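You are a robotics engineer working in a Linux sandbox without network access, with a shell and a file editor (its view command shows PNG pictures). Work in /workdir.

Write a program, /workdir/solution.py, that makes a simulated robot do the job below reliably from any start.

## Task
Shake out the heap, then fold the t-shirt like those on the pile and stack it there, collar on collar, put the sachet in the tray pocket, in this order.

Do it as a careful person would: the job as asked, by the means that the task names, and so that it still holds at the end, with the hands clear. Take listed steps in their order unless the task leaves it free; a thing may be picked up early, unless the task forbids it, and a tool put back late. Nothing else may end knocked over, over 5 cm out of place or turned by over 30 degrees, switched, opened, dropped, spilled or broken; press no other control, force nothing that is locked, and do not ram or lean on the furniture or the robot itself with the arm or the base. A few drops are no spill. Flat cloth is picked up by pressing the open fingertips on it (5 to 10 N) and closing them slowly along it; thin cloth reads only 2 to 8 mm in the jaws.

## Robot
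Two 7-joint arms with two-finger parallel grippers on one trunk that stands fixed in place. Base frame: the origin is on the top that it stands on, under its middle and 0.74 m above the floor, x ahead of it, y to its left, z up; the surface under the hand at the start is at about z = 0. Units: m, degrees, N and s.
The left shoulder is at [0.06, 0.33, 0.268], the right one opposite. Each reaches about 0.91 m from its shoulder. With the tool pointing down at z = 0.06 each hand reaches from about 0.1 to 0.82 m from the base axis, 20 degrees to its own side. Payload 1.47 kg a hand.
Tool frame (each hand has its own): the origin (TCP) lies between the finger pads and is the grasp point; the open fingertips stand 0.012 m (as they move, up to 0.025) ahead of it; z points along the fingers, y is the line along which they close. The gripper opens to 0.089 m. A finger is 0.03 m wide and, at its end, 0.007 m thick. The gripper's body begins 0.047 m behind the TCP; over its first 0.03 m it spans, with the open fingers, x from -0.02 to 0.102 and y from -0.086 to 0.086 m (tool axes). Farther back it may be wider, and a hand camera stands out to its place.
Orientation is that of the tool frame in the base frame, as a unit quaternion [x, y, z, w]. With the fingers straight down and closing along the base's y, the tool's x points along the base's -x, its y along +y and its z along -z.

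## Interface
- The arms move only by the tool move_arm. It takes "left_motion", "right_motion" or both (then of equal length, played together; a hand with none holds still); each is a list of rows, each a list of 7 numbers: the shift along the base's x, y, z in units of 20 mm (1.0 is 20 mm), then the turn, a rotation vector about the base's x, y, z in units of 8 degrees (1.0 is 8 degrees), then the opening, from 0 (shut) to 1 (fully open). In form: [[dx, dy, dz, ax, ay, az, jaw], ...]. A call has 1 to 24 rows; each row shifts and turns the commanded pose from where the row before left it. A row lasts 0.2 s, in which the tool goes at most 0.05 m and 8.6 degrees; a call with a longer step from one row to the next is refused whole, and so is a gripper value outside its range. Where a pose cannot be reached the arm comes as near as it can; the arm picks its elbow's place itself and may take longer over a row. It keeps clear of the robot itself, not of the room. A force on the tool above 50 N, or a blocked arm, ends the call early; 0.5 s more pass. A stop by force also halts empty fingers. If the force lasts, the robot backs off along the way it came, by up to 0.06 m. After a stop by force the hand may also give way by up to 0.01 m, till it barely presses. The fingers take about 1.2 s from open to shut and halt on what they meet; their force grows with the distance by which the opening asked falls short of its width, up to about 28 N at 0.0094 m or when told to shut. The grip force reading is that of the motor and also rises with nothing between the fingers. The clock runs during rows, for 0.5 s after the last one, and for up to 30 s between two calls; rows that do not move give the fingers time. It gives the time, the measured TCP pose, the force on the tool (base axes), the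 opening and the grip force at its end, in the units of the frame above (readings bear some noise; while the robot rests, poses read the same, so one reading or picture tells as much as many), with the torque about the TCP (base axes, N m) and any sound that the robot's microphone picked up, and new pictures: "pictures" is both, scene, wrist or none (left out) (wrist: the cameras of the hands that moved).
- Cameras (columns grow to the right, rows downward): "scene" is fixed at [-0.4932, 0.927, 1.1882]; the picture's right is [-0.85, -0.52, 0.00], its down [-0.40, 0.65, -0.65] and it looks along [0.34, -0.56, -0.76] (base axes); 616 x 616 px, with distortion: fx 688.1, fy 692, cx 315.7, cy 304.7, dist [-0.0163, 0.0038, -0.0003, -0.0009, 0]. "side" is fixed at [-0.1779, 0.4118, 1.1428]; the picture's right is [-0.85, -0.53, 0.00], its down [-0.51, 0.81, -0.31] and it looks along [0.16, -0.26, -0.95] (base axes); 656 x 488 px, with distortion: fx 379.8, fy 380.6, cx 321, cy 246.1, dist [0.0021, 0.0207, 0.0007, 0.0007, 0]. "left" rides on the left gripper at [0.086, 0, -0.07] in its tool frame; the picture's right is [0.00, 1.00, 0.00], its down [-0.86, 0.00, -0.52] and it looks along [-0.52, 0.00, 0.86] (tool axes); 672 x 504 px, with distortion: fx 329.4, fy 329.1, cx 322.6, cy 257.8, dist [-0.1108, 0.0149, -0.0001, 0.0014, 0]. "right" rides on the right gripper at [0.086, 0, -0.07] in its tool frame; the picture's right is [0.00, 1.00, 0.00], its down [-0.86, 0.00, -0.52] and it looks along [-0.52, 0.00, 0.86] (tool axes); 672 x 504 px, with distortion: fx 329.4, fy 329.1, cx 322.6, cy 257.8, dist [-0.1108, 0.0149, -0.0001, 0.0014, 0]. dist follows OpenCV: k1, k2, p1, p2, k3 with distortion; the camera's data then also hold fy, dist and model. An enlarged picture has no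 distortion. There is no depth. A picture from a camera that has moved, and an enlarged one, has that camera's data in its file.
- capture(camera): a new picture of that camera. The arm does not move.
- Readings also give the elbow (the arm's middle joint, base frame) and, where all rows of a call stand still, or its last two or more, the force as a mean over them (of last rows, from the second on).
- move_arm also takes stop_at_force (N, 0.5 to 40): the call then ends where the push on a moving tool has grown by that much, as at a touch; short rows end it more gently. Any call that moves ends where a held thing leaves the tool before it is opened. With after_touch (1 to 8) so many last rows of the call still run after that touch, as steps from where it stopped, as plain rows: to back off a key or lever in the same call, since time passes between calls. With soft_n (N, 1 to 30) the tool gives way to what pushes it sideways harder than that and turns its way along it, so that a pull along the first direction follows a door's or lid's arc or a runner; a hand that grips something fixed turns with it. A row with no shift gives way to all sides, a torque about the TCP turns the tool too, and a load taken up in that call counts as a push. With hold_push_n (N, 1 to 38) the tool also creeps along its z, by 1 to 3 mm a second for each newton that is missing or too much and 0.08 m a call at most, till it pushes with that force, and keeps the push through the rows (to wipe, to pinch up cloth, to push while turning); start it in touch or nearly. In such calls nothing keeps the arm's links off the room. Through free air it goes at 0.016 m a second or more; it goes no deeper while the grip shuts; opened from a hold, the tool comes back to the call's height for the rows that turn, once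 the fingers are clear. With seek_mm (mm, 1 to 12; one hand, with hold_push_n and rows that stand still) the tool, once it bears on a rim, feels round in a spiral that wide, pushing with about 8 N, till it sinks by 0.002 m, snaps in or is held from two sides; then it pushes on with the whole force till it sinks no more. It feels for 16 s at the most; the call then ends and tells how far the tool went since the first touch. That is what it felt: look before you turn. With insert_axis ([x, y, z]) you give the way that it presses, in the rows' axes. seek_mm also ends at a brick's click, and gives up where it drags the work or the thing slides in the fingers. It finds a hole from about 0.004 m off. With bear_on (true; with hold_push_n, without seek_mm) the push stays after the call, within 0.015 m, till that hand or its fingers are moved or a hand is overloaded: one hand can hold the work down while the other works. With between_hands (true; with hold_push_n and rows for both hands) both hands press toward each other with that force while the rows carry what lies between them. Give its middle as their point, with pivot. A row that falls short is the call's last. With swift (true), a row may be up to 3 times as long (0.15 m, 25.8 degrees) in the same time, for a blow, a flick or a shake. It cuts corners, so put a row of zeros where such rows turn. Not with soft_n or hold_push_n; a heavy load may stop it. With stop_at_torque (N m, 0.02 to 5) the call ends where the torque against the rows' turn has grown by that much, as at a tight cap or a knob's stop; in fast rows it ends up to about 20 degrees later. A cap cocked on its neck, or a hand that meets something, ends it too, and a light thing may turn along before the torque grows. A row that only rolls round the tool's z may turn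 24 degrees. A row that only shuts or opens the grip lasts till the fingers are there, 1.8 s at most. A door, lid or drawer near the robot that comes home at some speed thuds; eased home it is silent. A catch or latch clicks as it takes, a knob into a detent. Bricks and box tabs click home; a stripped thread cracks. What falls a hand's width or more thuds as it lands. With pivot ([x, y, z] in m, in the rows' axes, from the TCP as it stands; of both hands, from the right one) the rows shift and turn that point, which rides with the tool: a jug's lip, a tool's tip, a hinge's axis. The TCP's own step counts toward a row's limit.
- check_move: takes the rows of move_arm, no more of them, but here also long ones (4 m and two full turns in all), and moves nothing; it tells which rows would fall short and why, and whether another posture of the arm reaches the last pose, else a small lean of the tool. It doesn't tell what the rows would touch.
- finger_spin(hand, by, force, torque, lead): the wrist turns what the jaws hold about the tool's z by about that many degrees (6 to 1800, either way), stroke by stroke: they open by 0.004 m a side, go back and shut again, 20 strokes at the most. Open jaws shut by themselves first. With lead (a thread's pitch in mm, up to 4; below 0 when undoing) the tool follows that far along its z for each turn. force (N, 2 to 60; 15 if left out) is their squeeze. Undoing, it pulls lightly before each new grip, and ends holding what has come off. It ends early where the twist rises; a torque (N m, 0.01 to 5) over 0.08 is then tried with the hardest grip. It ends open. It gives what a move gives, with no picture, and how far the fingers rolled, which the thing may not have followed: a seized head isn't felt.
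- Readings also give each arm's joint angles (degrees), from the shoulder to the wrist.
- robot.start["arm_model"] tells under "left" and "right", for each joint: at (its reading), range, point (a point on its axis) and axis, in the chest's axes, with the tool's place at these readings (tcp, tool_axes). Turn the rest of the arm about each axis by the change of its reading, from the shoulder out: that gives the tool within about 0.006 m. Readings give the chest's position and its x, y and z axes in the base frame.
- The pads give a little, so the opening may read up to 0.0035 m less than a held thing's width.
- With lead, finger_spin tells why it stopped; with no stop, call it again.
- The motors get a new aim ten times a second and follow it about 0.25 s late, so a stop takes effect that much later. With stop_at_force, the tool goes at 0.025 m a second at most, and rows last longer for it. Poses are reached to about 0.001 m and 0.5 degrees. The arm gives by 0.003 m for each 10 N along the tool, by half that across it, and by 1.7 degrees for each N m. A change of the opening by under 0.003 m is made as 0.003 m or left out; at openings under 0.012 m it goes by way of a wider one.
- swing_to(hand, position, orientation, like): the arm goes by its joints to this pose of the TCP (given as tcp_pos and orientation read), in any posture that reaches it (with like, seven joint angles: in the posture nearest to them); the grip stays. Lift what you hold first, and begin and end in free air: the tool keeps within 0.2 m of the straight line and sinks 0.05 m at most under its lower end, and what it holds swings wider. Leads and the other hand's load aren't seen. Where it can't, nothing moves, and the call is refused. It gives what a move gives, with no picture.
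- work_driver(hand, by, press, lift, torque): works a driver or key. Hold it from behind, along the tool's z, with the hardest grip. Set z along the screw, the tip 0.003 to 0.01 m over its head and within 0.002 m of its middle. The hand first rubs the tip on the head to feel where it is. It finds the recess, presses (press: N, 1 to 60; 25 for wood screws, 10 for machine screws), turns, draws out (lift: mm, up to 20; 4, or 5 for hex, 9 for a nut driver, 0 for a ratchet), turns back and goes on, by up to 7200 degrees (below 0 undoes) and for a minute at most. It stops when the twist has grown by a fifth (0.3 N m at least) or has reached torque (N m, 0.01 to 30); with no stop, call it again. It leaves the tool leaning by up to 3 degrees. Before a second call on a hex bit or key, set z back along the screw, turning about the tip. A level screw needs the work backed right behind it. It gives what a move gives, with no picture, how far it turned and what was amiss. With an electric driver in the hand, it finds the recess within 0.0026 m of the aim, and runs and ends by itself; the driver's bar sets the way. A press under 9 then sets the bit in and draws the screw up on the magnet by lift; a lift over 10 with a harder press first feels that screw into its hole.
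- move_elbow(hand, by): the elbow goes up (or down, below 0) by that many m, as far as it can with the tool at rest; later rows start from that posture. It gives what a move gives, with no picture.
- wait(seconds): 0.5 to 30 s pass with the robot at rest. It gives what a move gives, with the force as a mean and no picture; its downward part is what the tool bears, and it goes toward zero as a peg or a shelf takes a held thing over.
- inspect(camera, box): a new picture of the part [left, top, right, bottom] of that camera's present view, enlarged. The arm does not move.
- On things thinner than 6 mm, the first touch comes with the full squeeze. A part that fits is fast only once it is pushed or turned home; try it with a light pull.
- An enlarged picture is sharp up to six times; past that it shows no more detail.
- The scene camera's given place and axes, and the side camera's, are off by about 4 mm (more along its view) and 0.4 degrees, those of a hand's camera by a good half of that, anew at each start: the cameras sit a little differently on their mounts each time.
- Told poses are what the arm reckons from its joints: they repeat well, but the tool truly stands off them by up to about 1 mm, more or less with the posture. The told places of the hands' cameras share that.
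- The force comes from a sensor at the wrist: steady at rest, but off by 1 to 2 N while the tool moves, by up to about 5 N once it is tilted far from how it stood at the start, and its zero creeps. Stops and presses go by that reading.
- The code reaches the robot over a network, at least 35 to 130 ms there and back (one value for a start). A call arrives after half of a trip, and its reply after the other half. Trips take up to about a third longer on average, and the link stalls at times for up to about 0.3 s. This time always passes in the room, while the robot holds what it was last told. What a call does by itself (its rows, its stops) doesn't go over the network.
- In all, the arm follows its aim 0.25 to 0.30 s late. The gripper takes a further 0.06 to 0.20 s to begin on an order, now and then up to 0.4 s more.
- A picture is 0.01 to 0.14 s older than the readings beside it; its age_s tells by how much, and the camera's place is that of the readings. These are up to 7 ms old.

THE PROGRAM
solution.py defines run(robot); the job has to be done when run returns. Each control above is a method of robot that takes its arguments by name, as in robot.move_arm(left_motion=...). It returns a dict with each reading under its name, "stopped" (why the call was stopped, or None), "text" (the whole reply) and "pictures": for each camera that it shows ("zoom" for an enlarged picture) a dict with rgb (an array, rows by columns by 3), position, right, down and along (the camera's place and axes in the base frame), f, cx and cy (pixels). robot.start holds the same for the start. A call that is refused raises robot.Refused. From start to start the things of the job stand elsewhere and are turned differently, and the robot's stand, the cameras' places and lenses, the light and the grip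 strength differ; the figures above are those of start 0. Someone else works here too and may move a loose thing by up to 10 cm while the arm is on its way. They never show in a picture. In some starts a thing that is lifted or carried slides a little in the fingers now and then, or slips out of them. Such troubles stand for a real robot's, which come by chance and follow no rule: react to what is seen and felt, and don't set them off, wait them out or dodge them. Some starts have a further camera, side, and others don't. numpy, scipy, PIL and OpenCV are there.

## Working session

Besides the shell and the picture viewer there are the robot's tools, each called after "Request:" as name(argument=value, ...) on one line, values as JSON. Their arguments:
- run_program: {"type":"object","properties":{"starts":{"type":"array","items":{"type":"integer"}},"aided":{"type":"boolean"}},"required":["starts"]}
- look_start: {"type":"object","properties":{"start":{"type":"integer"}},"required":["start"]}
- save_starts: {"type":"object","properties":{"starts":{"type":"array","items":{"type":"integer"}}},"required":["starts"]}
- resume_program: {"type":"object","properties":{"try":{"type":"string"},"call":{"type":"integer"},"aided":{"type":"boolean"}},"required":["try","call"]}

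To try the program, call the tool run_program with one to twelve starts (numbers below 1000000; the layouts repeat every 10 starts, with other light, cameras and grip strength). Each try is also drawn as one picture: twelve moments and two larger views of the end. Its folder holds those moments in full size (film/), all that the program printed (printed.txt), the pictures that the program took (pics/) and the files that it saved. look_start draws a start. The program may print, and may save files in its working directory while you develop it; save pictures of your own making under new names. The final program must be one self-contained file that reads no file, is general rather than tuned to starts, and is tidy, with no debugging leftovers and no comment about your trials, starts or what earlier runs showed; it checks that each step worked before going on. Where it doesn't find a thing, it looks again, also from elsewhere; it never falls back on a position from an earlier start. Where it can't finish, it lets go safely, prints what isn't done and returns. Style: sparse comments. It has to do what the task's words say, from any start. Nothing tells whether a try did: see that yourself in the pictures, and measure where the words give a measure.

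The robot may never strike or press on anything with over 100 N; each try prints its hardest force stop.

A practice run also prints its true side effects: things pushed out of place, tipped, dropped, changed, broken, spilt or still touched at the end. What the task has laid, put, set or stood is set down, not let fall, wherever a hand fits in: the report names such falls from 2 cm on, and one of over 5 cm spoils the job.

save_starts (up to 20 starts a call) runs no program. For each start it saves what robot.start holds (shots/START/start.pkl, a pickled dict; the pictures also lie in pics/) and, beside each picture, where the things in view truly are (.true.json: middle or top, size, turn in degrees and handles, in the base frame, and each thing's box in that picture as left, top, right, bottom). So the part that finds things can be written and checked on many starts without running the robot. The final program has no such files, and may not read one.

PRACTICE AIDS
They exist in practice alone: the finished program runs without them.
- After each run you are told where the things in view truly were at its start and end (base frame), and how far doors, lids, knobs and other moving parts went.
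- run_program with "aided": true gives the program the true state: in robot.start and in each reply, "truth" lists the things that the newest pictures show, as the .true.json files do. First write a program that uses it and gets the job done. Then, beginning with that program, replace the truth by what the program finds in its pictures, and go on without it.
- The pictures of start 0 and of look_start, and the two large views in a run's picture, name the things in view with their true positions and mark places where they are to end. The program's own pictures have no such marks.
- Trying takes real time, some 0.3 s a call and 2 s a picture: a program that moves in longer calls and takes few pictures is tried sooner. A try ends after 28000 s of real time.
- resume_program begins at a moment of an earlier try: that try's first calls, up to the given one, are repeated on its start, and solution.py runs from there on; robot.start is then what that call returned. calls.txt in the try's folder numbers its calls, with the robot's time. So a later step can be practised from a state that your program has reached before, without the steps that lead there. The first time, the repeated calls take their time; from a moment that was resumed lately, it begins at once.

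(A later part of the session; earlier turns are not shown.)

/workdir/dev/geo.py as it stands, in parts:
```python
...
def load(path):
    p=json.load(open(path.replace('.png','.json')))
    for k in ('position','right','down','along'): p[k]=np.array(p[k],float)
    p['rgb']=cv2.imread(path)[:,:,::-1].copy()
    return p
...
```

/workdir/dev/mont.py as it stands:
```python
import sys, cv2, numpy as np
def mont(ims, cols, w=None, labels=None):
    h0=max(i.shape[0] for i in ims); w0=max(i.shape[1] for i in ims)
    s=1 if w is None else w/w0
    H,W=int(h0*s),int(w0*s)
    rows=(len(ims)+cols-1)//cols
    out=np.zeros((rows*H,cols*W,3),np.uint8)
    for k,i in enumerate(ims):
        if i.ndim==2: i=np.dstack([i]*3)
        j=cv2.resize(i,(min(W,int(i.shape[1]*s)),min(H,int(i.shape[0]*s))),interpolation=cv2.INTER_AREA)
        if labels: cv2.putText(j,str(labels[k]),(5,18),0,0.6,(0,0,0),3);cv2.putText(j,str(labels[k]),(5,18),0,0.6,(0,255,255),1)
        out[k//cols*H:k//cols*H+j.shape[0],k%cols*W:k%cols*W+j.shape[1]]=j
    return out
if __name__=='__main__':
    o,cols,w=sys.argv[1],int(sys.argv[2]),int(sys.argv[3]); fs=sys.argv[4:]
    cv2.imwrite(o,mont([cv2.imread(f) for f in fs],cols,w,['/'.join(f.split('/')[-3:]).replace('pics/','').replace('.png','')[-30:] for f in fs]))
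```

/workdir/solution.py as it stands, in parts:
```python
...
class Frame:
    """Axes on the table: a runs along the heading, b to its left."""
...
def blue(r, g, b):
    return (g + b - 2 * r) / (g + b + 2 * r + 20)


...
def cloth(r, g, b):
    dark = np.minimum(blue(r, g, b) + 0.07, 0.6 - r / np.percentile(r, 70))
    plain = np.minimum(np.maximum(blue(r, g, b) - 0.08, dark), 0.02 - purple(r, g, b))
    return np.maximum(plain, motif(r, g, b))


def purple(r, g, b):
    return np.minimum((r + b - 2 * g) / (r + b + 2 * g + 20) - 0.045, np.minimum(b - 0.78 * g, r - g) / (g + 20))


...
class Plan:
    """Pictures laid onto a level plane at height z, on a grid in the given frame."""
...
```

Request:
run_program(starts=[92,93,94,95,96,97,98,99,100,101,102,103])

```text
start 92: the program crashed; ended at 751 s after 335 calls; force stops 0; side effects: cookout tee is still touched; picture: runs/039_start92/film.png
truly, at the start (base frame, m): blue t-shirt middle [0.322, -0.241, 0.028], its own corners (two of the hem, then the upper outer ends) [[0.263, -0.213, 0.002], [0.276, -0.303, 0.002], [0.301, -0.336, 0.001], [0.293, -0.152, 0.001]], the middle of its top edge [0.417, -0.279, 0.002], 20% lying open; sachet middle [0.063, -0.142, 0.011], turned -123.0 degrees; tray pocket top [0.008, 0.574, 0.008], turned 88.0 degrees
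truly, at the end (base frame, m): blue t-shirt middle [0.513, 0.028, 0.013], its own corners (two of the hem, then the upper outer ends) [[0.565, -0.163, 0.013], [0.403, -0.116, 0.001], [0.447, -0.044, 0.03], [0.454, 0.155, 0.002]], the middle of its top edge [0.516, 0.196, 0.004], 37% lying open; sachet middle [0.063, -0.142, 0.011], turned -123.0 degrees; tray pocket top [0.008, 0.574, 0.008], turned 88.0 degrees
variant deep
Shaking out again: it found no way there; nothing moved
Shaking out again: it found no way there; nothing moved
Folding again: the folded t-shirt is not neat
Folding again: a side fold is not straight
call budget

start 93: the program ran to its end; ended at 35 s after 39 calls; force stops 0; side effects: none; picture: runs/039_start93/film.png
truly, at the start (base frame, m): blue t-shirt middle [0.326, -0.269, 0.028], its own corners (two of the hem, then the upper outer ends) [[0.264, -0.249, 0.002], [0.289, -0.337, 0.002], [0.318, -0.366, 0.001], [0.286, -0.185, 0.001]], the middle of its top edge [0.425, -0.294, 0.002], 20% lying open; sachet middle [0.097, -0.112, 0.011], turned -103.0 degrees; tray pocket top [-0.013, 0.545, 0.008], turned 100.0 degrees
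truly, at the end (base frame, m): blue t-shirt middle [0.326, -0.269, 0.028], its own corners (two of the hem, then the upper outer ends) [[0.264, -0.249, 0.002], [0.289, -0.337, 0.002], [0.318, -0.366, 0.001], [0.286, -0.185, 0.001]], the middle of its top edge [0.425, -0.294, 0.002], 20% lying open; sachet middle [0.097, -0.112, 0.011], turned -103.0 degrees; tray pocket top [-0.013, 0.545, 0.008], turned 100.0 degrees; crank wheel middle [0.434, 0.2, 0.775], turned -90.0 degrees; lid board middle [0.519, 0.135, 0.746], turned -90.0 degrees; churn lid middle [0.584, 0.135, 0.771], turned -90.0 degrees
variant std
Shaking out again: the t-shirt is not in sight
Shaking out again: the t-shirt is not in sight
Shaking out again: the t-shirt is not in sight
Shaking out again: the t-shirt is not in sight
Shaking out again: the t-shirt is not in sight
Shaking out again: the t-shirt is not in sight
Shaking out again: the t-shirt is not in sight
Shaking out again: the t-shirt is not in sight
Not done: folding and stacking the t-shirt, putting the sachet in the pocket (the t-shirt could not be spread flat).

start 94: the program ran to its end; ended at 616 s after 303 calls; force stops 0; side effects: none; picture: runs/039_start94/film.png
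truly, at the start (base frame, m): blue t-shirt middle [0.336, -0.162, 0.028], its own corners (two of the hem, then the upper outer ends) [[0.272, -0.146, 0.002], [0.304, -0.233, 0.002], [0.335, -0.259, 0.001], [0.289, -0.081, 0.001]], the middle of its top edge [0.436, -0.179, 0.002], 20% lying open; sachet middle [0.11, -0.163, 0.011], turned -64.0 degrees; tray pocket top [-0.014, 0.571, 0.008], turned 93.0 degrees; crank wheel middle [0.434, 0.2, 0.775], turned -90.0 degrees
truly, at the end (base frame, m): blue t-shirt middle [0.135, 0.574, 0.063], its own corners (two of the hem, then the upper outer ends) [[0.22, 0.584, 0.059], [0.22, 0.541, 0.056], [0.189, 0.599, 0.06], [0.099, 0.647, 0.058]], the middle of its top edge [0.251, 0.602, 0.058], 27% lying open; sachet middle [-0.015, 0.58, 0.019], turned -179.0 degrees; tray pocket top [-0.014, 0.571, 0.008], turned 93.0 degrees; folded t-shirt middle [0.148, 0.576, 0.039], turned -86.0 degrees; linen tray middle [0.11, 0.577, 0.013], turned -87.0 degrees
variant climb1
Folding again: the t-shirt does not lie square on the pile
Done.

start 95: the program ran to its end; ended at 559 s after 271 calls; force stops 0; side effects: none; picture: runs/039_start95/film.png
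truly, at the start (base frame, m): blue t-shirt middle [0.339, -0.179, 0.028], its own corners (two of the hem, then the upper outer ends) [[0.278, -0.157, 0.002], [0.3, -0.246, 0.002], [0.329, -0.275, 0.001], [0.301, -0.094, 0.001]], the middle of its top edge [0.437, -0.206, 0.002], 20% lying open; sachet middle [0.072, -0.156, 0.011], turned -75.0 degrees; tray pocket top [0.022, 0.523, 0.008], turned 106.0 degrees
truly, at the end (base frame, m): blue t-shirt middle [0.18, 0.563, 0.063], its own corners (two of the hem, then the upper outer ends) [[0.24, 0.62, 0.053], [0.233, 0.543, 0.056], [0.271, 0.528, 0.057], [0.224, 0.583, 0.055]], the middle of its top edge [0.305, 0.595, 0.044], 29% lying open; sachet middle [0.003, 0.598, 0.019], turned -170.0 degrees; tray pocket top [0.019, 0.531, 0.008], turned 105.0 degrees; folded t-shirt middle [0.181, 0.571, 0.039], turned -75.0 degrees; linen tray middle [0.14, 0.563, 0.013], turned -75.0 degrees; folded t-shirt middle [0.189, 0.579, 0.018], turned -76.0 degrees
variant deep
Shaking out again: stopped in row 4 (left hand): the held thing left the tool; the commanded pose is now the measured one
Done.

start 96: the program ran to its end; ended at 341 s after 166 calls; force stops 0; side effects: none; picture: runs/039_start96/film.png
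truly, at the start (base frame, m): blue t-shirt middle [0.345, -0.198, 0.028], its own corners (two of the hem, then the upper outer ends) [[0.281, -0.183, 0.002], [0.314, -0.269, 0.002], [0.345, -0.295, 0.001], [0.297, -0.118, 0.001]], the middle of its top edge [0.446, -0.214, 0.002], 20% lying open; sachet middle [0.092, -0.159, 0.011], turned -86.0 degrees; tray pocket top [0.019, 0.575, 0.008], turned 88.0 degrees
truly, at the end (base frame, m): blue t-shirt middle [0.18, 0.565, 0.062], its own corners (two of the hem, then the upper outer ends) [[0.262, 0.596, 0.058], [0.254, 0.526, 0.058], [0.22, 0.614, 0.065], [0.23, 0.517, 0.06]], the middle of its top edge [0.299, 0.56, 0.051], 27% lying open; sachet middle [0.02, 0.594, 0.019], turned 177.0 degrees; tray pocket top [0.019, 0.575, 0.008], turned 88.0 degrees; folded t-shirt middle [0.185, 0.568, 0.039], turned -91.0 degrees; linen tray middle [0.144, 0.571, 0.013], turned -92.0 degrees; folded t-shirt middle [0.193, 0.568, 0.018], turned -92.0 degrees
variant std
Done.

start 97: the program crashed; ended at 746 s after 331 calls; force stops 0; side effects: cookout tee is still touched; picture: runs/039_start97/film.png
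truly, at the start (base frame, m): blue t-shirt middle [0.342, -0.175, 0.028], its own corners (two of the hem, then the upper outer ends) [[0.281, -0.15, 0.002], [0.3, -0.24, 0.002], [0.327, -0.27, 0.001], [0.307, -0.088, 0.001]], the middle of its top edge [0.438, -0.206, 0.002], 21% lying open; sachet middle [0.076, -0.141, 0.011], turned -95.0 degrees; tray pocket top [-0.006, 0.576, 0.008], turned 88.0 degrees; lid board middle [0.519, 0.135, 0.746], turned -90.0 degrees
truly, at the end (base frame, m): blue t-shirt middle [0.385, 0.028, 0.007], its own corners (two of the hem, then the upper outer ends) [[0.538, -0.096, 0.005], [0.539, 0.166, 0.014], [0.282, 0.165, 0.001], [0.313, -0.014, 0.001]], the middle of its top edge [0.193, -0.018, 0.002], 66% lying open; sachet middle [0.076, -0.141, 0.011], turned -95.0 degrees; tray pocket top [-0.006, 0.576, 0.008], turned 88.0 degrees
variant climb2
Folding again: the t-shirt does not lie square on the pile
Folding again: a side fold is not straight
call budget

start 98: the program ran to its end; ended at 300 s after 157 calls; force stops 0; side effects: none; picture: runs/039_start98/film.png
truly, at the start (base frame, m): blue t-shirt middle [0.353, -0.16, 0.028], its own corners (two of the hem, then the upper outer ends) [[0.288, -0.159, 0.002], [0.338, -0.236, 0.002], [0.374, -0.255, 0.001], [0.29, -0.092, 0.001]], the middle of its top edge [0.455, -0.155, 0.002], 20% lying open; sachet middle [0.163, -0.142, 0.011], turned -110.0 degrees; tray pocket top [0.025, 0.549, 0.008], turned 88.0 degrees; crank wheel middle [0.484, 0.2, 0.775], turned -90.0 degrees; lid board middle [0.569, 0.135, 0.746], turned -90.0 degrees
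truly, at the end (base frame, m): blue t-shirt middle [0.18, 0.538, 0.063], its own corners (two of the hem, then the upper outer ends) [[0.27, 0.563, 0.062], [0.254, 0.501, 0.059], [0.222, 0.576, 0.069], [0.22, 0.546, 0.054]], the middle of its top edge [0.297, 0.536, 0.051], 27% lying open; sachet middle [0.025, 0.596, 0.019], turned 177.0 degrees; tray pocket top [0.025, 0.549, 0.008], turned 88.0 degrees; folded t-shirt middle [0.191, 0.541, 0.039], turned -92.0 degrees; linen tray middle [0.15, 0.545, 0.013], turned -92.0 degrees; folded t-shirt middle [0.199, 0.541, 0.018], turned -93.0 degrees
variant std
Done.

start 99: the program crashed; ended at 698 s after 331 calls; force stops 0; side effects: none; picture: runs/039_start99/film.png
truly, at the start (base frame, m): blue t-shirt middle [0.36, -0.195, 0.028], its own corners (two of the hem, then the upper outer ends) [[0.295, -0.199, 0.002], [0.35, -0.272, 0.002], [0.388, -0.288, 0.001], [0.292, -0.131, 0.001]], the middle of its top edge [0.461, -0.183, 0.002], 20% lying open; sachet middle [0.069, -0.125, 0.011], turned -103.0 degrees; tray pocket top [-0.01, 0.545, 0.008], turned 99.0 degrees
truly, at the end (base frame, m): blue t-shirt middle [0.143, 0.563, 0.065], its own corners (two of the hem, then the upper outer ends) [[0.232, 0.626, 0.055], [0.236, 0.536, 0.057], [0.148, 0.544, 0.054], [0.101, 0.604, 0.058]], the middle of its top edge [0.267, 0.572, 0.057], 27% lying open; sachet middle [-0.015, 0.584, 0.019], turned 8.0 degrees; tray pocket top [-0.01, 0.545, 0.008], turned 99.0 degrees; linen tray middle [0.113, 0.565, 0.013], turned -81.0 degrees; folded t-shirt middle [0.154, 0.569, 0.039], turned -80.0 degrees; folded t-shirt middle [0.163, 0.577, 0.018], turned -82.0 degrees
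variant nowipe
Folding again: a side fold is not straight
Folding again: a side fold is not straight
call budget

start 100: the program ran to its end; ended at 404 s after 224 calls; force stops 0; side effects: none; picture: runs/039_start100/film.png
truly, at the start (base frame, m): blue t-shirt middle [0.323, -0.261, 0.028], its own corners (two of the hem, then the upper outer ends) [[0.26, -0.244, 0.002], [0.29, -0.331, 0.002], [0.32, -0.357, 0.001], [0.278, -0.179, 0.001]], the middle of its top edge [0.423, -0.28, 0.002], 20% lying open; sachet middle [0.075, -0.155, 0.011], turned -110.0 degrees; tray pocket top [0.001, 0.541, 0.008], turned 92.0 degrees
truly, at the end (base frame, m): blue t-shirt middle [0.171, 0.55, 0.061], its own corners (two of the hem, then the upper outer ends) [[0.267, 0.585, 0.064], [0.269, 0.517, 0.059], [0.193, 0.589, 0.063], [0.207, 0.547, 0.054]], the middle of its top edge [0.281, 0.554, 0.054], 28% lying open; sachet middle [0.008, 0.585, 0.019], turned -180.0 degrees; tray pocket top [0.01, 0.545, 0.008], turned 92.0 degrees; folded t-shirt middle [0.177, 0.548, 0.039], turned -88.0 degrees; linen tray middle [0.135, 0.549, 0.013], turned -88.0 degrees; folded t-shirt middle [0.187, 0.551, 0.018], turned -89.0 degrees
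variant sachet
Taking the sachet again: injected
Taking the sachet again: a finger came down on something
Taking the sachet again: the tray has moved
Done.

start 101: the program crashed; ended at 762 s after 331 calls; force stops 0; side effects: cookout tee is still touched; picture: runs/039_start101/film.png
truly, at the start (base frame, m): blue t-shirt middle [0.325, -0.181, 0.028], its own corners (two of the hem, then the upper outer ends) [[0.259, -0.176, 0.002], [0.305, -0.256, 0.002], [0.34, -0.276, 0.001], [0.265, -0.109, 0.001]], the middle of its top edge [0.426, -0.181, 0.002], 21% lying open; sachet middle [0.081, -0.141, 0.011], turned -115.0 degrees; tray pocket top [-0.014, 0.533, 0.008], turned 95.0 degrees; crank wheel middle [0.434, 0.2, 0.775], turned -90.0 degrees; lid board middle [0.519, 0.135, 0.746], turned -90.0 degrees
truly, at the end (base frame, m): blue t-shirt middle [0.392, 0.033, 0.008], its own corners (two of the hem, then the upper outer ends) [[0.622, 0.096, 0.007], [0.595, 0.003, 0.016], [0.296, -0.026, 0.014], [0.287, 0.04, 0.019]], the middle of its top edge [0.221, 0.038, 0.008], 49% lying open; sachet middle [0.081, -0.141, 0.011], turned -115.0 degrees; tray pocket top [-0.014, 0.533, 0.008], turned 95.0 degrees
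variant across
Folding again: injected
Folding again: a side fold is not straight
call budget

start 102: the program crashed; ended at 752 s after 333 calls; force stops 0; side effects: none; picture: runs/039_start102/film.png
truly, at the start (base frame, m): blue t-shirt middle [0.322, -0.241, 0.028], its own corners (two of the hem, then the upper outer ends) [[0.263, -0.212, 0.002], [0.276, -0.303, 0.002], [0.301, -0.335, 0.001], [0.293, -0.152, 0.001]], the middle of its top edge [0.417, -0.279, 0.002], 20% lying open; sachet middle [0.063, -0.142, 0.011], turned -123.0 degrees; tray pocket top [0.008, 0.574, 0.008], turned 88.0 degrees
truly, at the end (base frame, m): blue t-shirt middle [0.413, 0.022, 0.007], its own corners (two of the hem, then the upper outer ends) [[0.266, 0.233, 0.004], [0.558, 0.192, 0.015], [0.531, -0.116, 0.035], [0.178, -0.033, 0.003]], the middle of its top edge [0.43, 0.009, 0.003], 68% lying open; sachet middle [0.063, -0.142, 0.011], turned -123.0 degrees; tray pocket top [0.008, 0.574, 0.008], turned 88.0 degrees; folded t-shirt middle [0.174, 0.565, 0.039], turned -92.0 degrees; folded t-shirt middle [0.181, 0.565, 0.018], turned -93.0 degrees; linen tray middle [0.132, 0.569, 0.013], turned -92.0 degrees
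variant side
Folding again: injected
Shaking out again: the cloth was not picked up
Shaking out again: it found no way there; nothing moved
call budget

start 103: the program ran to its end; ended at 512 s after 240 calls; force stops 0; side effects: none; picture: runs/039_start103/film.png
truly, at the start (base frame, m): blue t-shirt middle [0.326, -0.269, 0.028], its own corners (two of the hem, then the upper outer ends) [[0.264, -0.249, 0.002], [0.289, -0.337, 0.002], [0.318, -0.366, 0.001], [0.286, -0.185, 0.001]], the middle of its top edge [0.425, -0.294, 0.002], 20% lying open; sachet middle [0.097, -0.112, 0.011], turned -103.0 degrees; tray pocket top [-0.013, 0.545, 0.008], turned 100.0 degrees
truly, at the end (base frame, m): blue t-shirt middle [0.154, 0.569, 0.062], its own corners (two of the hem, then the upper outer ends) [[0.226, 0.62, 0.061], [0.239, 0.554, 0.059], [0.171, 0.593, 0.055], [0.211, 0.615, 0.055]], the middle of its top edge [0.276, 0.58, 0.046], 29% lying open; sachet middle [-0.022, 0.586, 0.019], turned 9.0 degrees; tray pocket top [-0.013, 0.545, 0.008], turned 100.0 degrees; folded t-shirt middle [0.152, 0.57, 0.039], turned -80.0 degrees; linen tray middle [0.111, 0.566, 0.013], turned -80.0 degrees; folded t-shirt middle [0.161, 0.579, 0.018], turned -81.0 degrees
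variant hem
Shaking out again: injected
Done.
```

```bash
cd /workdir; cat runs/039_start93/log.txt | cut -c1-200; ls runs/039_start93 runs/039_start93/pics; cat dev/sq.py
```

```text
@0 variant std
@4 wall 0.694
@8 d01 pile {frame: F([0.149 0.573] 11.2), width: 0.178, length: 0.225, z: 0.038, fill: 0.943, out: 0.002, motif: [-0.071  0.003]}
@11 FAILED the t-shirt is not in sight
@15 FAILED the t-shirt is not in sight
@19 FAILED the t-shirt is not in sight
@23 FAILED the t-shirt is not in sight
@27 FAILED the t-shirt is not in sight
@31 FAILED the t-shirt is not in sight
@35 FAILED the t-shirt is not in sight
@39 FAILED the t-shirt is not in sight
runs/039_start93:
calls.txt
d01_pile.jpg
film
film.png
log.txt
pics
printed.txt
solution.py
trace.txt

runs/039_start93/pics:
000_left.json
000_left.png
000_right.json
000_right.png
000_scene.json
000_scene.png
000_side.json
000_side.png
004_left.json
004_left.png
005_right.json
005_right.png
007_left.json
007_left.png
010_left.json
010_left.png
012_left.json
012_left.png
013_right.json
013_right.png
017_left.json
017_left.png
018_right.json
018_right.png
021_left.json
021_left.png
022_right.json
022_right.png
026_left.json
026_left.png
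027_right.json
027_right.png
030_left.json
030_left.png
031_right.json
031_right.png
034_left.json
034_left.png
035_right.json
035_right.png
039_left.json
039_left.png
040_right.json
040_right.png
043_left.json
043_left.png
044_right.json
044_right.png
import cv2,glob,sys,re,os
import numpy as np
sys.path.insert(0,'/workdir/dev')
from mont import mont
def pad(f):
    im=cv2.imread(f); g=np.median(im[:,:,0][im[:,:,0]>im[:,:,2]]) if (im[:,:,0]>im[:,:,2]).any() else 100
    im=cv2.convertScaleAbs(im,alpha=170/g); s=min(1,H/im.shape[0],W/im.shape[1]); im=cv2.resize(im,None,fx=s,fy=s); c=np.zeros((H,W,3),np.uint8); c[:im.shape[0],:im.shape[1]]=im[:H,:W]; return c
pat,cols,w=sys.argv[1],int(sys.argv[2]),int(sys.argv[3])
H,W=map(int,os.environ.get('HW','540,580').split(','))
items=[]
for p in sys.argv[4:]:
  for d in sorted(glob.glob('/workdir/runs/'+p)):
    m=re.search(r'variant (\S+)',open(d+'/printed.txt').read()); v=m.group(1) if m else ''
    for f in sorted(glob.glob(d+'/d*.jpg')):
        if re.search(pat,f.split('/')[-1]): items.append((v,d,f))
items.sort()
cv2.imwrite('/workdir/view/a.jpg',mont([pad(f) for v,d,f in items],cols,w,[d.split('start')[1]+' '+f.split('/')[-1][1:3]+' '+v for v,d,f in items])); print(len(items))
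```

View /workdir/runs/039_start93/pics/000_right.png

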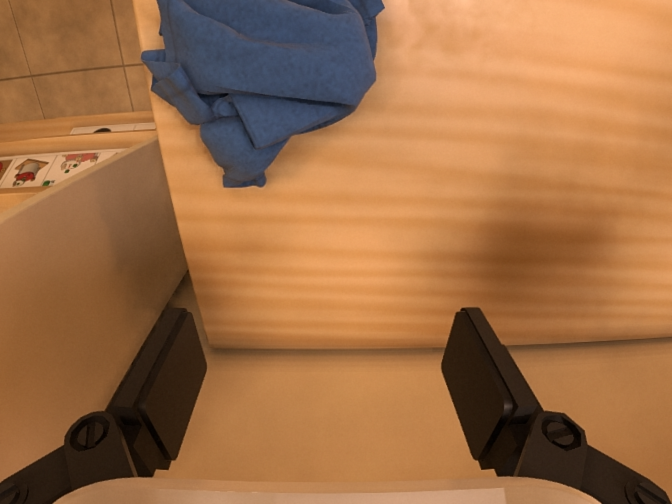

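```bash
cd /workdir; cat > /tmp/q.py <<'E'
import sys; sys.path[:0]=['/workdir','/workdir/dev']
from solution import *
from geo import load
pics=[load('/workdir/runs/039_start93/pics/012_left.png'),load('/workdir/runs/039_start93/pics/013_right.png')]
plan=Plan(pics,Frame((0,0)),(0.07,0.76),(-0.5,0.66),0.004)
ims=[]
for (rgb,seen) in plan.views:
    im=np.moveaxis(rgb,0,-1)*seen[...,None]
    i,j=int((0.34-0.07)*1000),int((-0.26+0.5)*1000)
    p=rgb[:,i-20:i+20,j-20:j+20]; print(p.mean((1,2)),blue(*p).mean(),purple(*p).mean(),seen[i,j], np.percentile(rgb[0],70))
    ims.append(np.vstack([im[::-1,::-1,::-1],np.dstack([(cloth(*rgb)>0)*255,(blue(*rgb)>0.15)*255,(purple(*rgb)>0.02)*255])[::-1,::-1]]))
cv2.imwrite('/workdir/view/a.jpg',cv2.resize(np.hstack(ims).astype(np.uint8),None,fx=.5,fy=.5))
E
python /tmp/q.py
```

```text
[ 56.902  75.852 103.675] 0.20997894 -0.1969399 True 210.293
[58.233 66.679 83.657] 0.117658384 -0.09649685 True 210.32803
```

View /workdir/view/a.jpg

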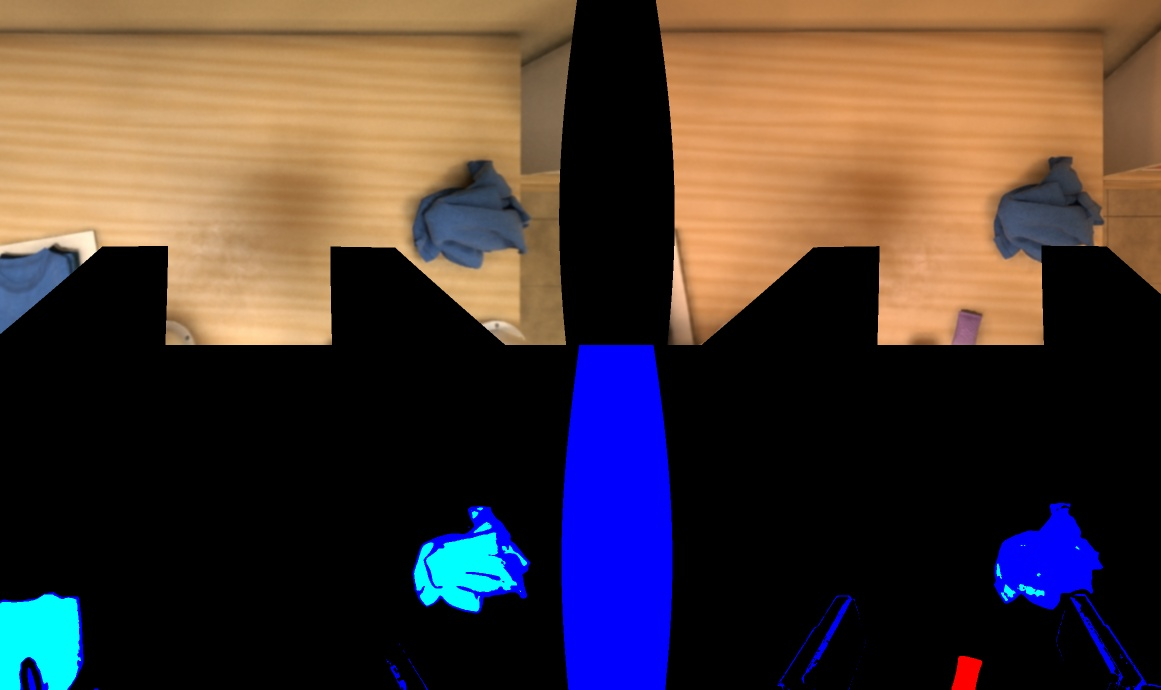

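```bash
cd /workdir; cat > /tmp/q.py <<'E'
import sys,glob,re; sys.path[:0]=['/workdir','/workdir/dev']
from solution import *
from geo import load
seen=set(); rows=[]
for d in sorted(glob.glob('/workdir/runs/*_start*'),reverse=True):
    n=int(d.split('start')[1])
    f=glob.glob(d+'/pics/004_left.png')+glob.glob(d+'/pics/005_right.png')
    if n in seen or len(f)<2: continue
    pics=[load(x) for x in f]
    if abs(pics[0]['position'][2]-0.52)>0.05: continue
    seen.add(n)
    plan=Plan(pics,Frame((0,0)),(0.25,0.62),(-0.34,0.3),0.004,0.004)
    for k,(rgb,s) in enumerate(plan.views):
        b=blue(*rgb); wood=np.median(rgb[:,s&(b<-0.05)],axis=1); c=rgb[:,s&(b>np.median(b)+0.2)]
        if c.shape[1]<100: continue
        c=np.median(c,axis=1); g=np.array([1,0.78,0.5])/wood; g/=g[1]
        rows.append([n,k,*wood,wood[1]/wood[0],wood[2]/wood[0],blue(*c),blue(*c*g),purple(*c*g)])
rows=np.array(rows); print(len(rows)); print(np.percentile(rows[:,2:],[0,5,25,50,75,95,100],axis=0))
for l in range(10): print(l,np.median(rows[rows[:,0]%10==l][:,2:],axis=0))
print(rows[np.argsort(rows[:,7])][:8])
E
python /tmp/q.py
```

```text
148
[[133.84  103.952  60.044   0.679   0.405   0.098   0.179  -0.201]
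 [159.142 121.375  76.515   0.746   0.448   0.162   0.183  -0.195]
 [173.987 137.82   86.094   0.781   0.481   0.184   0.19   -0.189]
 [186.621 147.609  92.404   0.792   0.495   0.194   0.194  -0.183]
 [198.656 157.397  99.32    0.807   0.512   0.206   0.199  -0.18 ]
 [218.496 174.406 108.769   0.831   0.544   0.231   0.207  -0.169]
 [239.138 186.749 120.492   0.9     0.589   0.269   0.222  -0.159]]
0 [183.74  147.427  93.796   0.803   0.518   0.198   0.19   -0.181]
1 [183.707 147.403  92.864   0.79    0.495   0.194   0.199  -0.186]
2 [180.042 139.538  87.451   0.793   0.501   0.195   0.192  -0.182]
3 [188.085 147.578  91.232   0.792   0.495   0.189   0.189  -0.179]
4 [196.67  154.714  96.758   0.793   0.494   0.193   0.196  -0.19 ]
5 [185.735 144.635  90.697   0.784   0.49    0.194   0.196  -0.186]
6 [184.123 149.563  95.451   0.787   0.501   0.196   0.192  -0.182]
7 [191.756 147.77   89.41    0.791   0.493   0.195   0.196  -0.185]
8 [180.837 146.37   93.428   0.788   0.504   0.201   0.198  -0.187]
9 [191.773 150.513  91.604   0.798   0.485   0.186   0.191  -0.183]
[[ 93.      1.    213.782 145.103  86.526   0.679   0.405   0.098   0.18   -0.167]
 [100.      0.    164.315 117.147  68.173   0.713   0.415   0.118   0.183  -0.159]
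 [ 37.      0.    213.98  153.263  88.416   0.716   0.413   0.126   0.192  -0.181]
 [ 72.      1.    210.922 153.769  87.829   0.729   0.416   0.132   0.192  -0.177]
 [ 27.      1.    188.144 137.728  80.759   0.732   0.429   0.143   0.194  -0.176]
 [ 35.      1.    184.38  136.305  78.824   0.739   0.428   0.151   0.202  -0.182]
 [ 21.      0.    175.498 127.665  77.263   0.727   0.44    0.159   0.204  -0.192]
 [ 82.      0.    181.133 137.851  84.871   0.761   0.469   0.162   0.183  -0.173]]
```

```bash
cd /workdir; for s in 92 97 99; do echo == $s; cat runs/039_start$s/log.txt | grep -v -e pull -e collar -e wads | cut -c1-190; done
```

```text
== 92
@0 variant deep
@4 wall 0.696
@8 d01 pile {frame: F([0.172 0.569] -0.0), width: 0.177, length: 0.224, z: 0.038, fill: 0.951, out: 0.003, motif: [-0.069  0.003]}
@11 d02 spread [0.029, None]
@13 d03 ends {right: [[ 0.31  -0.337], 88.859, 190], left: [[ 0.275 -0.163], 309.061, 219.061]}
@22 span 0.280
@29 d04 spread [0.075, None]
@29 d05 ends {right: [[ 0.579 -0.103], 137.679, 227.679], left: [[0.316 0.159], 344.848, 254.848]}
@38 span 0.429
@45 d06 spread [0.095, {frame: F([0.292 0.007] -176.0), corners: {1: [-0.011  0.156], -1: [-0.004 -0.14 ]}, face_up: False, score: 0.885}]
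@45 hem grips {left: [[ 0.325 -0.129], 4, 94.000], right: [[0.299 0.13 ], 4, 94.000]} False
@45 d07 ends {right: [[ 0.546 -0.181], 91.949, 181.949], left: [[ 0.321 -0.137], 52.514, 142.514]}
@54 span 0.282
@61 d08 spread [0.097, {frame: F([0.427 0.212] 88.0), corners: {1: [-0.002  0.155], -1: [-0.009 -0.141]}, face_up: False, score: 0.931}]
@61 hem grips {left: [[0.29  0.202], 268, 178.000], right: [[0.55  0.187], 268, 178.000]} True
@62 refused swing_to right [0.540, 0.187, 0.150] it found no way there; nothing moved
@63 refused swing_to right [0.540, 0.187, 0.150] it found no way there; nothing moved
@63 FAILED it found no way there; nothing moved
@69 d09 spread [0.097, {frame: F([0.427 0.212] 88.0), corners: {1: [-0.002  0.155], -1: [-0.009 -0.141]}, face_up: False, score: 0.932}]
@69 hem grips {left: [[0.29  0.202], 268, 178.000], right: [[0.55  0.187], 268, 178.000]} True
@70 refused swing_to right [0.540, 0.187, 0.150] it found no way there; nothing moved
@71 refused swing_to right [0.540, 0.187, 0.150] it found no way there; nothing moved
@71 FAILED it found no way there; nothing moved
@77 d10 spread [0.097, {frame: F([0.427 0.212] 88.0), corners: {1: [-0.002  0.154], -1: [-0.01  -0.142]}, face_up: False, score: 0.932}]
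@77 d11 ends {right: [[ 0.568 -0.085], 129.623, 219.623], left: [[0.279 0.202], 314.663, 224.663]}
@86 span 0.448
@93 d12 spread [0.080, None]
@93 d13 ends {right: [[0.318 0.074], 312.254, 222.254], left: [[0.557 0.235], 252.968, 162.968]}
@102 span 0.299
@109 d14 spread [0.118, {frame: F([0.432 0.202] 80.0), corners: {1: [-0.005  0.139], -1: [ 0.004 -0.153]}, face_up: True, score: 0.842}]
@109 hem grips {left: [[0.563 0.17 ], 260, 170.000], right: [[0.31  0.206], 260, 170.000]} True
@118 span 0.285
@128 d15 spread [0.135, {frame: F([0.602 0.032] 0.0), corners: {1: [0.006 0.154], -1: [-0.006 -0.152]}, face_up: False, score: 0.910}]
@128 flat {turn: -0.479, mid: [0.603 0.031], length: 0.439, lo: [0.869 0.871], hi: [0.891 0.895], slope: 0.058, sleeves: [1.121, 1.107], narrowest: 0.873, area: 0.135}
@128 side -1 {right: [0.217, 0.125], left: [-0.106, 0.160]}
@140 d16 side [-0.003 -0.002 -0.001 -0.    -0.002 -0.003 -0.005 -0.002]
@140 side 1 {left: [0.216, 0.124], right: [-0.066, 0.161]}
@152 d17 side [-0.004 -0.001  0.007  0.01   0.01   0.011  0.01   0.003]
@152 across -0.899 [0.603 0.032] [0.169 0.039]
@160 park for right {left: -0.013, right: -0.009}
@165 d18 packet {frame: F([0.527 0.039] 0.2), width: 0.199, length: 0.219, z: 0.022, fill: 0.938, out: 0.004, motif: [-0.066 -0.013]}
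@170 d19 pile {frame: F([0.173 0.569] -0.1), width: 0.177, length: 0.224, z: 0.038, fill: 0.952, out: 0.003, motif: [-0.07   0.003]}
@177 d20 packet {frame: F([0.481 0.561] -2.1), width: 0.205, length: 0.222, z: 0.022, fill: 0.941, out: 0.003, motif: [-0.064 -0.011]}
@177 FAILED the folded t-shirt is not neat
@183 d21 spread [0.044, None]
@185 drag out left [0.377 0.473]
@197 d22 spread [0.038, None]
@197 park for left {left: -0.086}
@200 d23 ends {right: [[0.549 0.035], 175.312, 265.312], left: [[0.302 0.052], 14.416, 284.416]}
@209 span 0.258
@216 d24 spread [0.063, None]
@216 d25 ends {right: [[ 0.544 -0.124], 137.654, 227.654], left: [[ 0.308 -0.006], 327.648, 237.648]}
@225 span 0.287
@232 d26 spread [0.054, None]
@232 d27 ends {right: [[ 0.35  -0.007], 345.317, 255.317], left: [[0.558 0.168], 246.035, 156.035]}
@241 span 0.316
@248 d28 spread [0.119, {frame: F([ 0.417 -0.153] -88.0), corners: {1: [-0.003  0.155], -1: [ 0.005 -0.139]}, face_up: False, score: 0.898}]
@248 hem grips {left: [[ 0.554 -0.134], 92, 182.000], right: [[ 0.296 -0.15 ], 92, 182.000]} True
@257 span 0.275
@267 d29 spread [0.140, {frame: F([0.612 0.032] 0.0), corners: {1: [0.006 0.154], -1: [ 0.01  -0.152]}, face_up: False, score: 0.879}]
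@267 flat {turn: -0.489, mid: [0.61 0.03], length: 0.426, lo: [0.884 0.894], hi: [0.902 0.913], slope: 0.032, sleeves: [1.234, 1.167], narrowest: 0.896, area: 0.140}
@267 side -1 {right: [0.212, 0.126], left: [-0.079, 0.171]}
@275 park for left {left: -0.010, right: -0.046}
@280 d30 side [-0.009 -0.007 -0.005 -0.004 -0.004 -0.006 -0.007 -0.004]
@280 side 1 {left: [0.214, 0.124], right: [-0.083, 0.181]}
@292 d31 side [-0.006 -0.009 -0.013 -0.018 -0.023 -0.03  -0.036 -0.037]
@292 FAILED a side fold is not straight
@296 d32 spread [0.075, None]
@296 d33 ends {right: [[ 0.615 -0.038], 146.400, 236.400], left: [[0.197 0.053], 331.162, 241.162]}
@305 span 0.447
@312 d34 spread [0.078, None]
@312 d35 ends {right: [[ 0.381 -0.08 ], 12.582, 102.582], left: [[0.572 0.243], 232.066, 142.066]}
@321 span 0.381
@328 d36 spread [0.052, None]
@328 d37 ends {right: [[ 0.561 -0.155], 131.206, 221.206], left: [[ 0.391 -0.115], 26.083, 116.083]}
@329 tight -0.048
== 97
@0 variant climb2
@4 wall 0.696
@8 d01 pile {frame: F([0.156 0.571] 0.6), width: 0.181, length: 0.229, z: 0.038, fill: 0.947, out: 0.002, motif: [-0.072  0.003]}
@11 d02 spread [0.028, None]
@13 d03 ends {right: [[ 0.336 -0.269], 92.015, 182.015], left: [[ 0.282 -0.085], 312.324, 222.324]}
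@22 span 0.425
@29 d04 spread [0.100, {frame: F([0.282 0.037] -180.0), corners: {1: [-0.014  0.16 ], -1: [ 0.001 -0.154]}, face_up: True, score: 0.867}]
@29 hem grips {left: [[0.293 0.173], 0, 270.000], right: [[ 0.308 -0.105], 0, 90.000]} True
@38 span 0.292
@48 d05 spread [0.150, {frame: F([0.597 0.037] 4.0), corners: {1: [0.003 0.157], -1: [-0.001 -0.161]}, face_up: False, score: 0.907}]
@48 flat {turn: 3.262, mid: [0.6   0.034], length: 0.442, lo: [0.884 0.872], hi: [0.902 0.893], slope: 0.038, sleeves: [1.346, 1.321], narrowest: 0.881, area: 0.150}
@48 side -1 {right: [0.219, 0.130], left: [-0.082, 0.203]}
@60 d06 side [-0.004 -0.002 -0.002 -0.002 -0.003 -0.003 -0.001 -0.001]
@60 side 1 {left: [0.218, 0.127], right: [-0.076, 0.207]}
@72 d07 side [ 0.001  0.002  0.002  0.001 -0.    -0.002 -0.002 -0.001]
@72 across 3.619 [0.6   0.036] [0.162 0.009]
@80 park for left {left: -0.011, right: -0.013}
@85 d08 packet {frame: F([0.529 0.032] 3.6), width: 0.182, length: 0.226, z: 0.022, fill: 0.952, out: 0.004, motif: [-0.062 -0.001]}
@90 d09 pile {frame: F([0.155 0.571] 0.8), width: 0.181, length: 0.228, z: 0.038, fill: 0.948, out: 0.002, motif: [-0.07   0.003]}
@97 d10 packet {frame: F([0.459 0.571] 1.7), width: 0.187, length: 0.231, z: 0.022, fill: 0.946, out: 0.002, motif: [-0.064  0.   ]}
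@101 d11 pile {frame: F([0.155 0.571] 0.7), width: 0.180, length: 0.229, z: 0.038, fill: 0.947, out: 0.002, motif: [-0.07   0.003]}
@106 INJECTED
@112 d12 pile {frame: F([0.18 0.57] 0.3), width: 0.178, length: 0.249, z: 0.070, fill: 0.944, out: 0.006, motif: [-0.056  0.   ]}
@112 stacked [[ 0.024 -0.001], -0.434, 0.082]
@124 FAILED the t-shirt does not lie square on the pile
@136 d13 spread [0.044, None]
@138 d14 ends {right: [[ 0.512 -0.029], 120.043, 210.043], left: [[0.403 0.317], 302.666, 212.666]}
@147 span 0.408
@154 d15 spread [0.078, {frame: F([0.437 0.192] 116.0), corners: {1: [-0.005  0.157], -1: [-0.008 -0.139]}, face_up: True, score: 0.685}]
@154 hem grips {left: [[0.554 0.227], 296, 206.000], right: [[0.319 0.116], 296, 206.000]} True
@163 span 0.280
@173 d16 spread [0.091, None]
@173 d17 ends {right: [[ 0.592 -0.106], 132.784, 222.784], left: [[ 0.233 -0.034], 39.192, 129.192]}
@182 span 0.363
@189 d18 spread [0.105, None]
@189 d19 ends {right: [[0.236 0.061], 14.309, 104.309], left: [[0.582 0.219], 225.788, 135.788]}
@198 span 0.424
@205 d20 spread [0.113, {frame: F([0.237 0.042] -180.0), corners: {1: [-0.004  0.156], -1: [ 0.002 -0.136]}, face_up: True, score: 0.959}]
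@205 hem grips {left: [[0.247 0.16 ], 0, 270.000], right: [[ 0.253 -0.096], 0, 90.000]} True
@214 span 0.276
@224 d21 spread [0.142, {frame: F([0.597 0.042] 4.0), corners: {1: [-0.002  0.155], -1: [-0.    -0.158]}, face_up: False, score: 0.920}]
@224 flat {turn: 2.116, mid: [0.596 0.037], length: 0.443, lo: [0.866 0.884], hi: [0.889 0.899], slope: 0.045, sleeves: [1.130, 1.197], narrowest: 0.881, area: 0.142}
@224 smooth 1
@230 smooth -1
@240 d22 spread [0.120, {frame: F([0.557 0.097] 0.0), corners: {1: [-0.009  0.161], -1: [-0.001 -0.152]}, face_up: False, score: 0.923}]
@240 flat {turn: 1.504, mid: [0.553 0.101], length: 0.363, lo: [0.876 0.876], hi: [0.895 0.886], slope: 0.028, sleeves: [1.201, 1.308], narrowest: 0.877, area: 0.120}
@240 hem grips {left: [[0.536 0.24 ], 180, 270.000], right: [[ 0.544 -0.037], 180, 90.000]} True
@249 span 0.293
@259 d23 spread [0.145, {frame: F([0.612 0.032] 4.0), corners: {1: [0.008 0.156], -1: [ 0.005 -0.151]}, face_up: False, score: 0.906}]
@259 flat {turn: 2.375, mid: [0.611 0.03 ], length: 0.430, lo: [0.886 0.889], hi: [0.902 0.903], slope: 0.034, sleeves: [1.172, 1.329], narrowest: 0.888, area: 0.145}
@259 side -1 {right: [0.213, 0.129], left: [-0.075, 0.203]}
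@260 tight -0.047
@267 park for left {left: -0.013, right: -0.057}
@272 d24 side [-0.001 -0.001  0.001  0.001  0.001 -0.003 -0.002 -0.003]
@272 side 1 {left: [0.214, 0.126], right: [-0.078, 0.175]}
@284 d25 side [ 0.003  0.    -0.004 -0.008 -0.013 -0.019 -0.025 -0.028]
@284 FAILED a side fold is not straight
@288 d26 spread [0.079, None]
@288 d27 ends {right: [[ 0.618 -0.043], 148.230, 238.230], left: [[0.198 0.049], 329.705, 239.705]}
@297 span 0.433
@304 d28 spread [0.060, None]
@304 d29 ends {right: [[ 0.404 -0.065], 0.652, 90.652], left: [[0.568 0.24 ], 244.218, 154.218]}
@313 span 0.377
@320 d30 spread [0.051, None]
@320 d31 ends {right: [[ 0.552 -0.153], 124.614, 214.614], left: [[ 0.379 -0.024], 325.650, 235.650]}
@329 span 0.262
== 99
@0 variant nowipe
@4 wall 0.692
@8 d01 pile {frame: F([0.153 0.57 ] 10.5), width: 0.178, length: 0.223, z: 0.038, fill: 0.947, out: 0.003, motif: [-0.07   0.003]}
@11 d02 spread [0.028, None]
@13 d03 ends {right: [[ 0.394 -0.283], 116.698, 206.698], left: [[ 0.268 -0.142], 337.586, 247.586]}
@22 span 0.419
@29 d04 spread [0.099, {frame: F([0.277 0.027] -176.0), corners: {1: [-0.007  0.152], -1: [-0.01  -0.157]}, face_up: True, score: 0.849}]
@29 hem grips {left: [[0.289 0.167], 4, 274.000], right: [[ 0.306 -0.105], 4, 94.000]} True
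@38 span 0.287
@48 d05 spread [0.140, {frame: F([0.592 0.022] 0.0), corners: {1: [-0.002  0.164], -1: [ 0.    -0.148]}, face_up: False, score: 0.931}]
@48 flat {turn: 2.618, mid: [0.593 0.028], length: 0.441, lo: [0.881 0.854], hi: [0.905 0.895], slope: 0.044, sleeves: [1.336, 0.994], narrowest: 0.877, area: 0.140}
@48 side -1 {right: [0.218, 0.127], left: [-0.090, 0.141]}
@60 d06 side [-0.005 -0.002  0.     0.    -0.001 -0.001 -0.004 -0.002]
@60 side 1 {left: [0.218, 0.126], right: [-0.074, 0.199]}
@72 d07 side [-0.002 -0.007 -0.01  -0.015 -0.021 -0.024 -0.026 -0.028]
@72 FAILED a side fold is not straight
@76 d08 spread [0.079, None]
@76 d09 ends {right: [[ 0.59  -0.049], 142.527, 232.527], left: [[ 0.169 -0.01 ], 359.101, 269.101]}
@85 span 0.441
@92 d10 spread [0.075, None]
@92 d11 ends {right: [[0.362 0.201], 331.114, 241.114], left: [[0.564 0.241], 229.211, 139.211]}
@101 span 0.197
@108 d12 spread [0.098, {frame: F([0.167 0.022] -160.0), corners: {1: [0.    0.145], -1: [-0.055 -0.156]}, face_up: False, score: 0.706}]
@108 hem grips {left: [[ 0.221 -0.093], 20, 110.000], right: [[0.182 0.174], 20, 110.000]} False
@108 d13 ends {right: [[ 0.224 -0.102], 64.561, 154.561], left: [[ 0.535 -0.072], 109.656, 199.656]}
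@117 span 0.307
@124 d14 spread [0.131, {frame: F([ 0.442 -0.168] -76.0), corners: {1: [-0.004  0.136], -1: [-0.034 -0.151]}, face_up: False, score: 0.746}]
@124 hem grips {left: [[ 0.553 -0.124], 104, 194.000], right: [[ 0.302 -0.156], 104, 194.000]} True
@133 span 0.273
@143 d15 spread [0.121, {frame: F([0.607 0.042] -4.0), corners: {1: [0.    0.156], -1: [-0.006 -0.147]}, face_up: False, score: 0.946}]
@143 flat {turn: -0.327, mid: [0.607 0.048], length: 0.423, lo: [0.87 0.82], hi: [0.883 0.89 ], slope: 0.050, sleeves: [0.985, 0.840], narrowest: 0.845, area: 0.121}
@143 side -1 {right: [0.208, 0.126], left: [-0.050, 0.113]}
@155 d16 side [-0.009 -0.007 -0.006 -0.008 -0.013 -0.025 -0.014 -0.007]
@155 FAILED a side fold is not straight
@159 d17 spread [0.096, None]
@159 d18 ends {right: [[ 0.596 -0.024], 136.215, 226.215], left: [[0.192 0.024], 10.624, 280.624]}
@168 span 0.420
@175 d19 spread [0.085, None]
@175 d20 ends {right: [[0.315 0.147], 341.772, 251.772], left: [[0.536 0.234], 236.285, 146.285]}
@184 span 0.230
@191 d21 spread [0.103, {frame: F([0.187 0.042] -168.0), corners: {1: [0.002 0.136], -1: [-0.044 -0.163]}, face_up: False, score: 0.761}]
@191 hem grips {left: [[ 0.221 -0.072], 12, 102.000], right: [[0.211 0.196], 12, 102.000]} False
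@191 d22 ends {right: [[ 0.537 -0.086], 108.627, 198.627], left: [[ 0.221 -0.081], 52.988, 142.988]}
@200 span 0.309
@207 d23 spread [0.124, {frame: F([0.427 0.222] 80.0), corners: {1: [-0.012  0.154], -1: [-0.003 -0.153]}, face_up: True, score: 0.828}]
@207 hem grips {left: [[0.557 0.183], 260, 170.000], right: [[0.289 0.222], 260, 170.000]} True
@216 span 0.291
@226 d24 spread [0.128, {frame: F([0.592 0.032] -4.0), corners: {1: [-0.002  0.155], -1: [ 0.005 -0.157]}, face_up: False, score: 0.941}]
@226 flat {turn: 0.109, mid: [0.593 0.038], length: 0.431, lo: [0.883 0.813], hi: [0.89  0.901], slope: 0.055, sleeves: [1.016, 0.999], narrowest: 0.849, area: 0.128}
@226 side -1 {right: [0.211, 0.128], left: [-0.075, 0.142]}
@234 park for left {left: -0.011, right: -0.063}
@239 d25 side [-0.006 -0.004 -0.002 -0.001 -0.001 -0.002 -0.003 -0.004]
@239 side 1 {left: [0.210, 0.122], right: [-0.089, 0.143]}
@251 d26 side [0.004 0.006 0.008 0.008 0.005 0.002 0.001 0.   ]
@251 across 1.029 [0.592 0.044] [0.163 0.037]
@263 d27 packet {frame: F([0.504 0.046] 4.4), width: 0.196, length: 0.209, z: 0.022, fill: 0.919, out: 0.002, motif: [-0.068  0.026]}
@268 d28 pile {frame: F([0.153 0.57 ] 10.6), width: 0.178, length: 0.223, z: 0.038, fill: 0.945, out: 0.002, motif: [-0.07   0.003]}
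@275 d29 packet {frame: F([0.459 0.621] 10.8), width: 0.200, length: 0.216, z: 0.022, fill: 0.897, out: 0.003, motif: [-0.069  0.024]}
@279 d30 pile {frame: F([0.153 0.57 ] 10.5), width: 0.178, length: 0.223, z: 0.038, fill: 0.944, out: 0.002, motif: [-0.07   0.003]}
@289 d31 pile {frame: F([0.156 0.57 ] 10.8), width: 0.194, length: 0.213, z: 0.072, fill: 0.933, out: 0.005, motif: [-0.072  0.022]}
@289 stacked [[ 0.003 -0.001], 0.235, 0.084]
@293 d32 pocket {frame: F([-0.054  0.537] 8.3), length: 0.248, depth: 0.100}
@295 d33 sachet {at: [ 0.068 -0.124], turn: -12.926, z: 0.012, length: 0.071, width: 0.045, whole: True}
@298 take right 270 12
@300 hover {at: [ 0.069 -0.128], turn: -12.426, z: 0.012, length: 0.069, width: 0.046, whole: True}
@302 hover {at: [ 0.069 -0.129], turn: -13.134, z: 0.012, length: 0.068, width: 0.049, whole: True}
@305 grip 0.070
@312 d34 pocket {frame: F([-0.055  0.537] 8.3), length: 0.248, depth: 0.100}
@312 park for left {left: -0.114}
@315 d35 sachet {at: [0.418 0.032], turn: 124.756, z: 0.012, length: 0.068, width: 0.044, whole: True}
@317 take left 90 0
@319 hover {at: [0.418 0.031], turn: 124.992, z: 0.012, length: 0.068, width: 0.044, whole: True}
@321 hover {at: [0.419 0.031], turn: 124.756, z: 0.012, length: 0.067, width: 0.044, whole: True}
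@324 grip 0.070
@327 d36 pocket2 {frame: F([-0.043  0.474] 8.6), length: 0.120, depth: 0.058}
@329 height 0.020
```

```bash
cd /workdir; cat > dev/pick.py <<'E'
import sys,glob,cv2,os
sys.argv=[sys.argv[0]]+sys.argv[1:]
import numpy as np
sys.path.insert(0,'/workdir/dev')
from mont import mont
H,W=map(int,os.environ.get('HW','540,580').split(','))
def pad(f):
    im=cv2.imread(f); g=np.median(im[:,:,0][im[:,:,0]>im[:,:,2]]) if (im[:,:,0]>im[:,:,2]).any() else 100
    im=cv2.convertScaleAbs(im,alpha=170/g); s=min(1,H/im.shape[0],W/im.shape[1]); im=cv2.resize(im,None,fx=s,fy=s); c=np.zeros((H,W,3),np.uint8); c[:im.shape[0],:im.shape[1]]=im[:H,:W]; return c
cols,w=int(sys.argv[1]),int(sys.argv[2]); ims=[];names=[]
for a in sys.argv[3:]:
    r,s,ns=a.split(':')
    for n in ns.split(','):
        f=glob.glob(f'/workdir/runs/{int(r):03d}_start{s}/d{int(n):02d}_*.jpg')[0]; ims.append(pad(f)); names.append(f'{s} {n}')
cv2.imwrite('/workdir/view/a.jpg',mont(ims,cols,w,names))
E
python dev/pick.py 3 500 39:92:15,16,17,29,30,31 39:97:23,24,25 39:99:5,6,7
```

```text
(no output)
```

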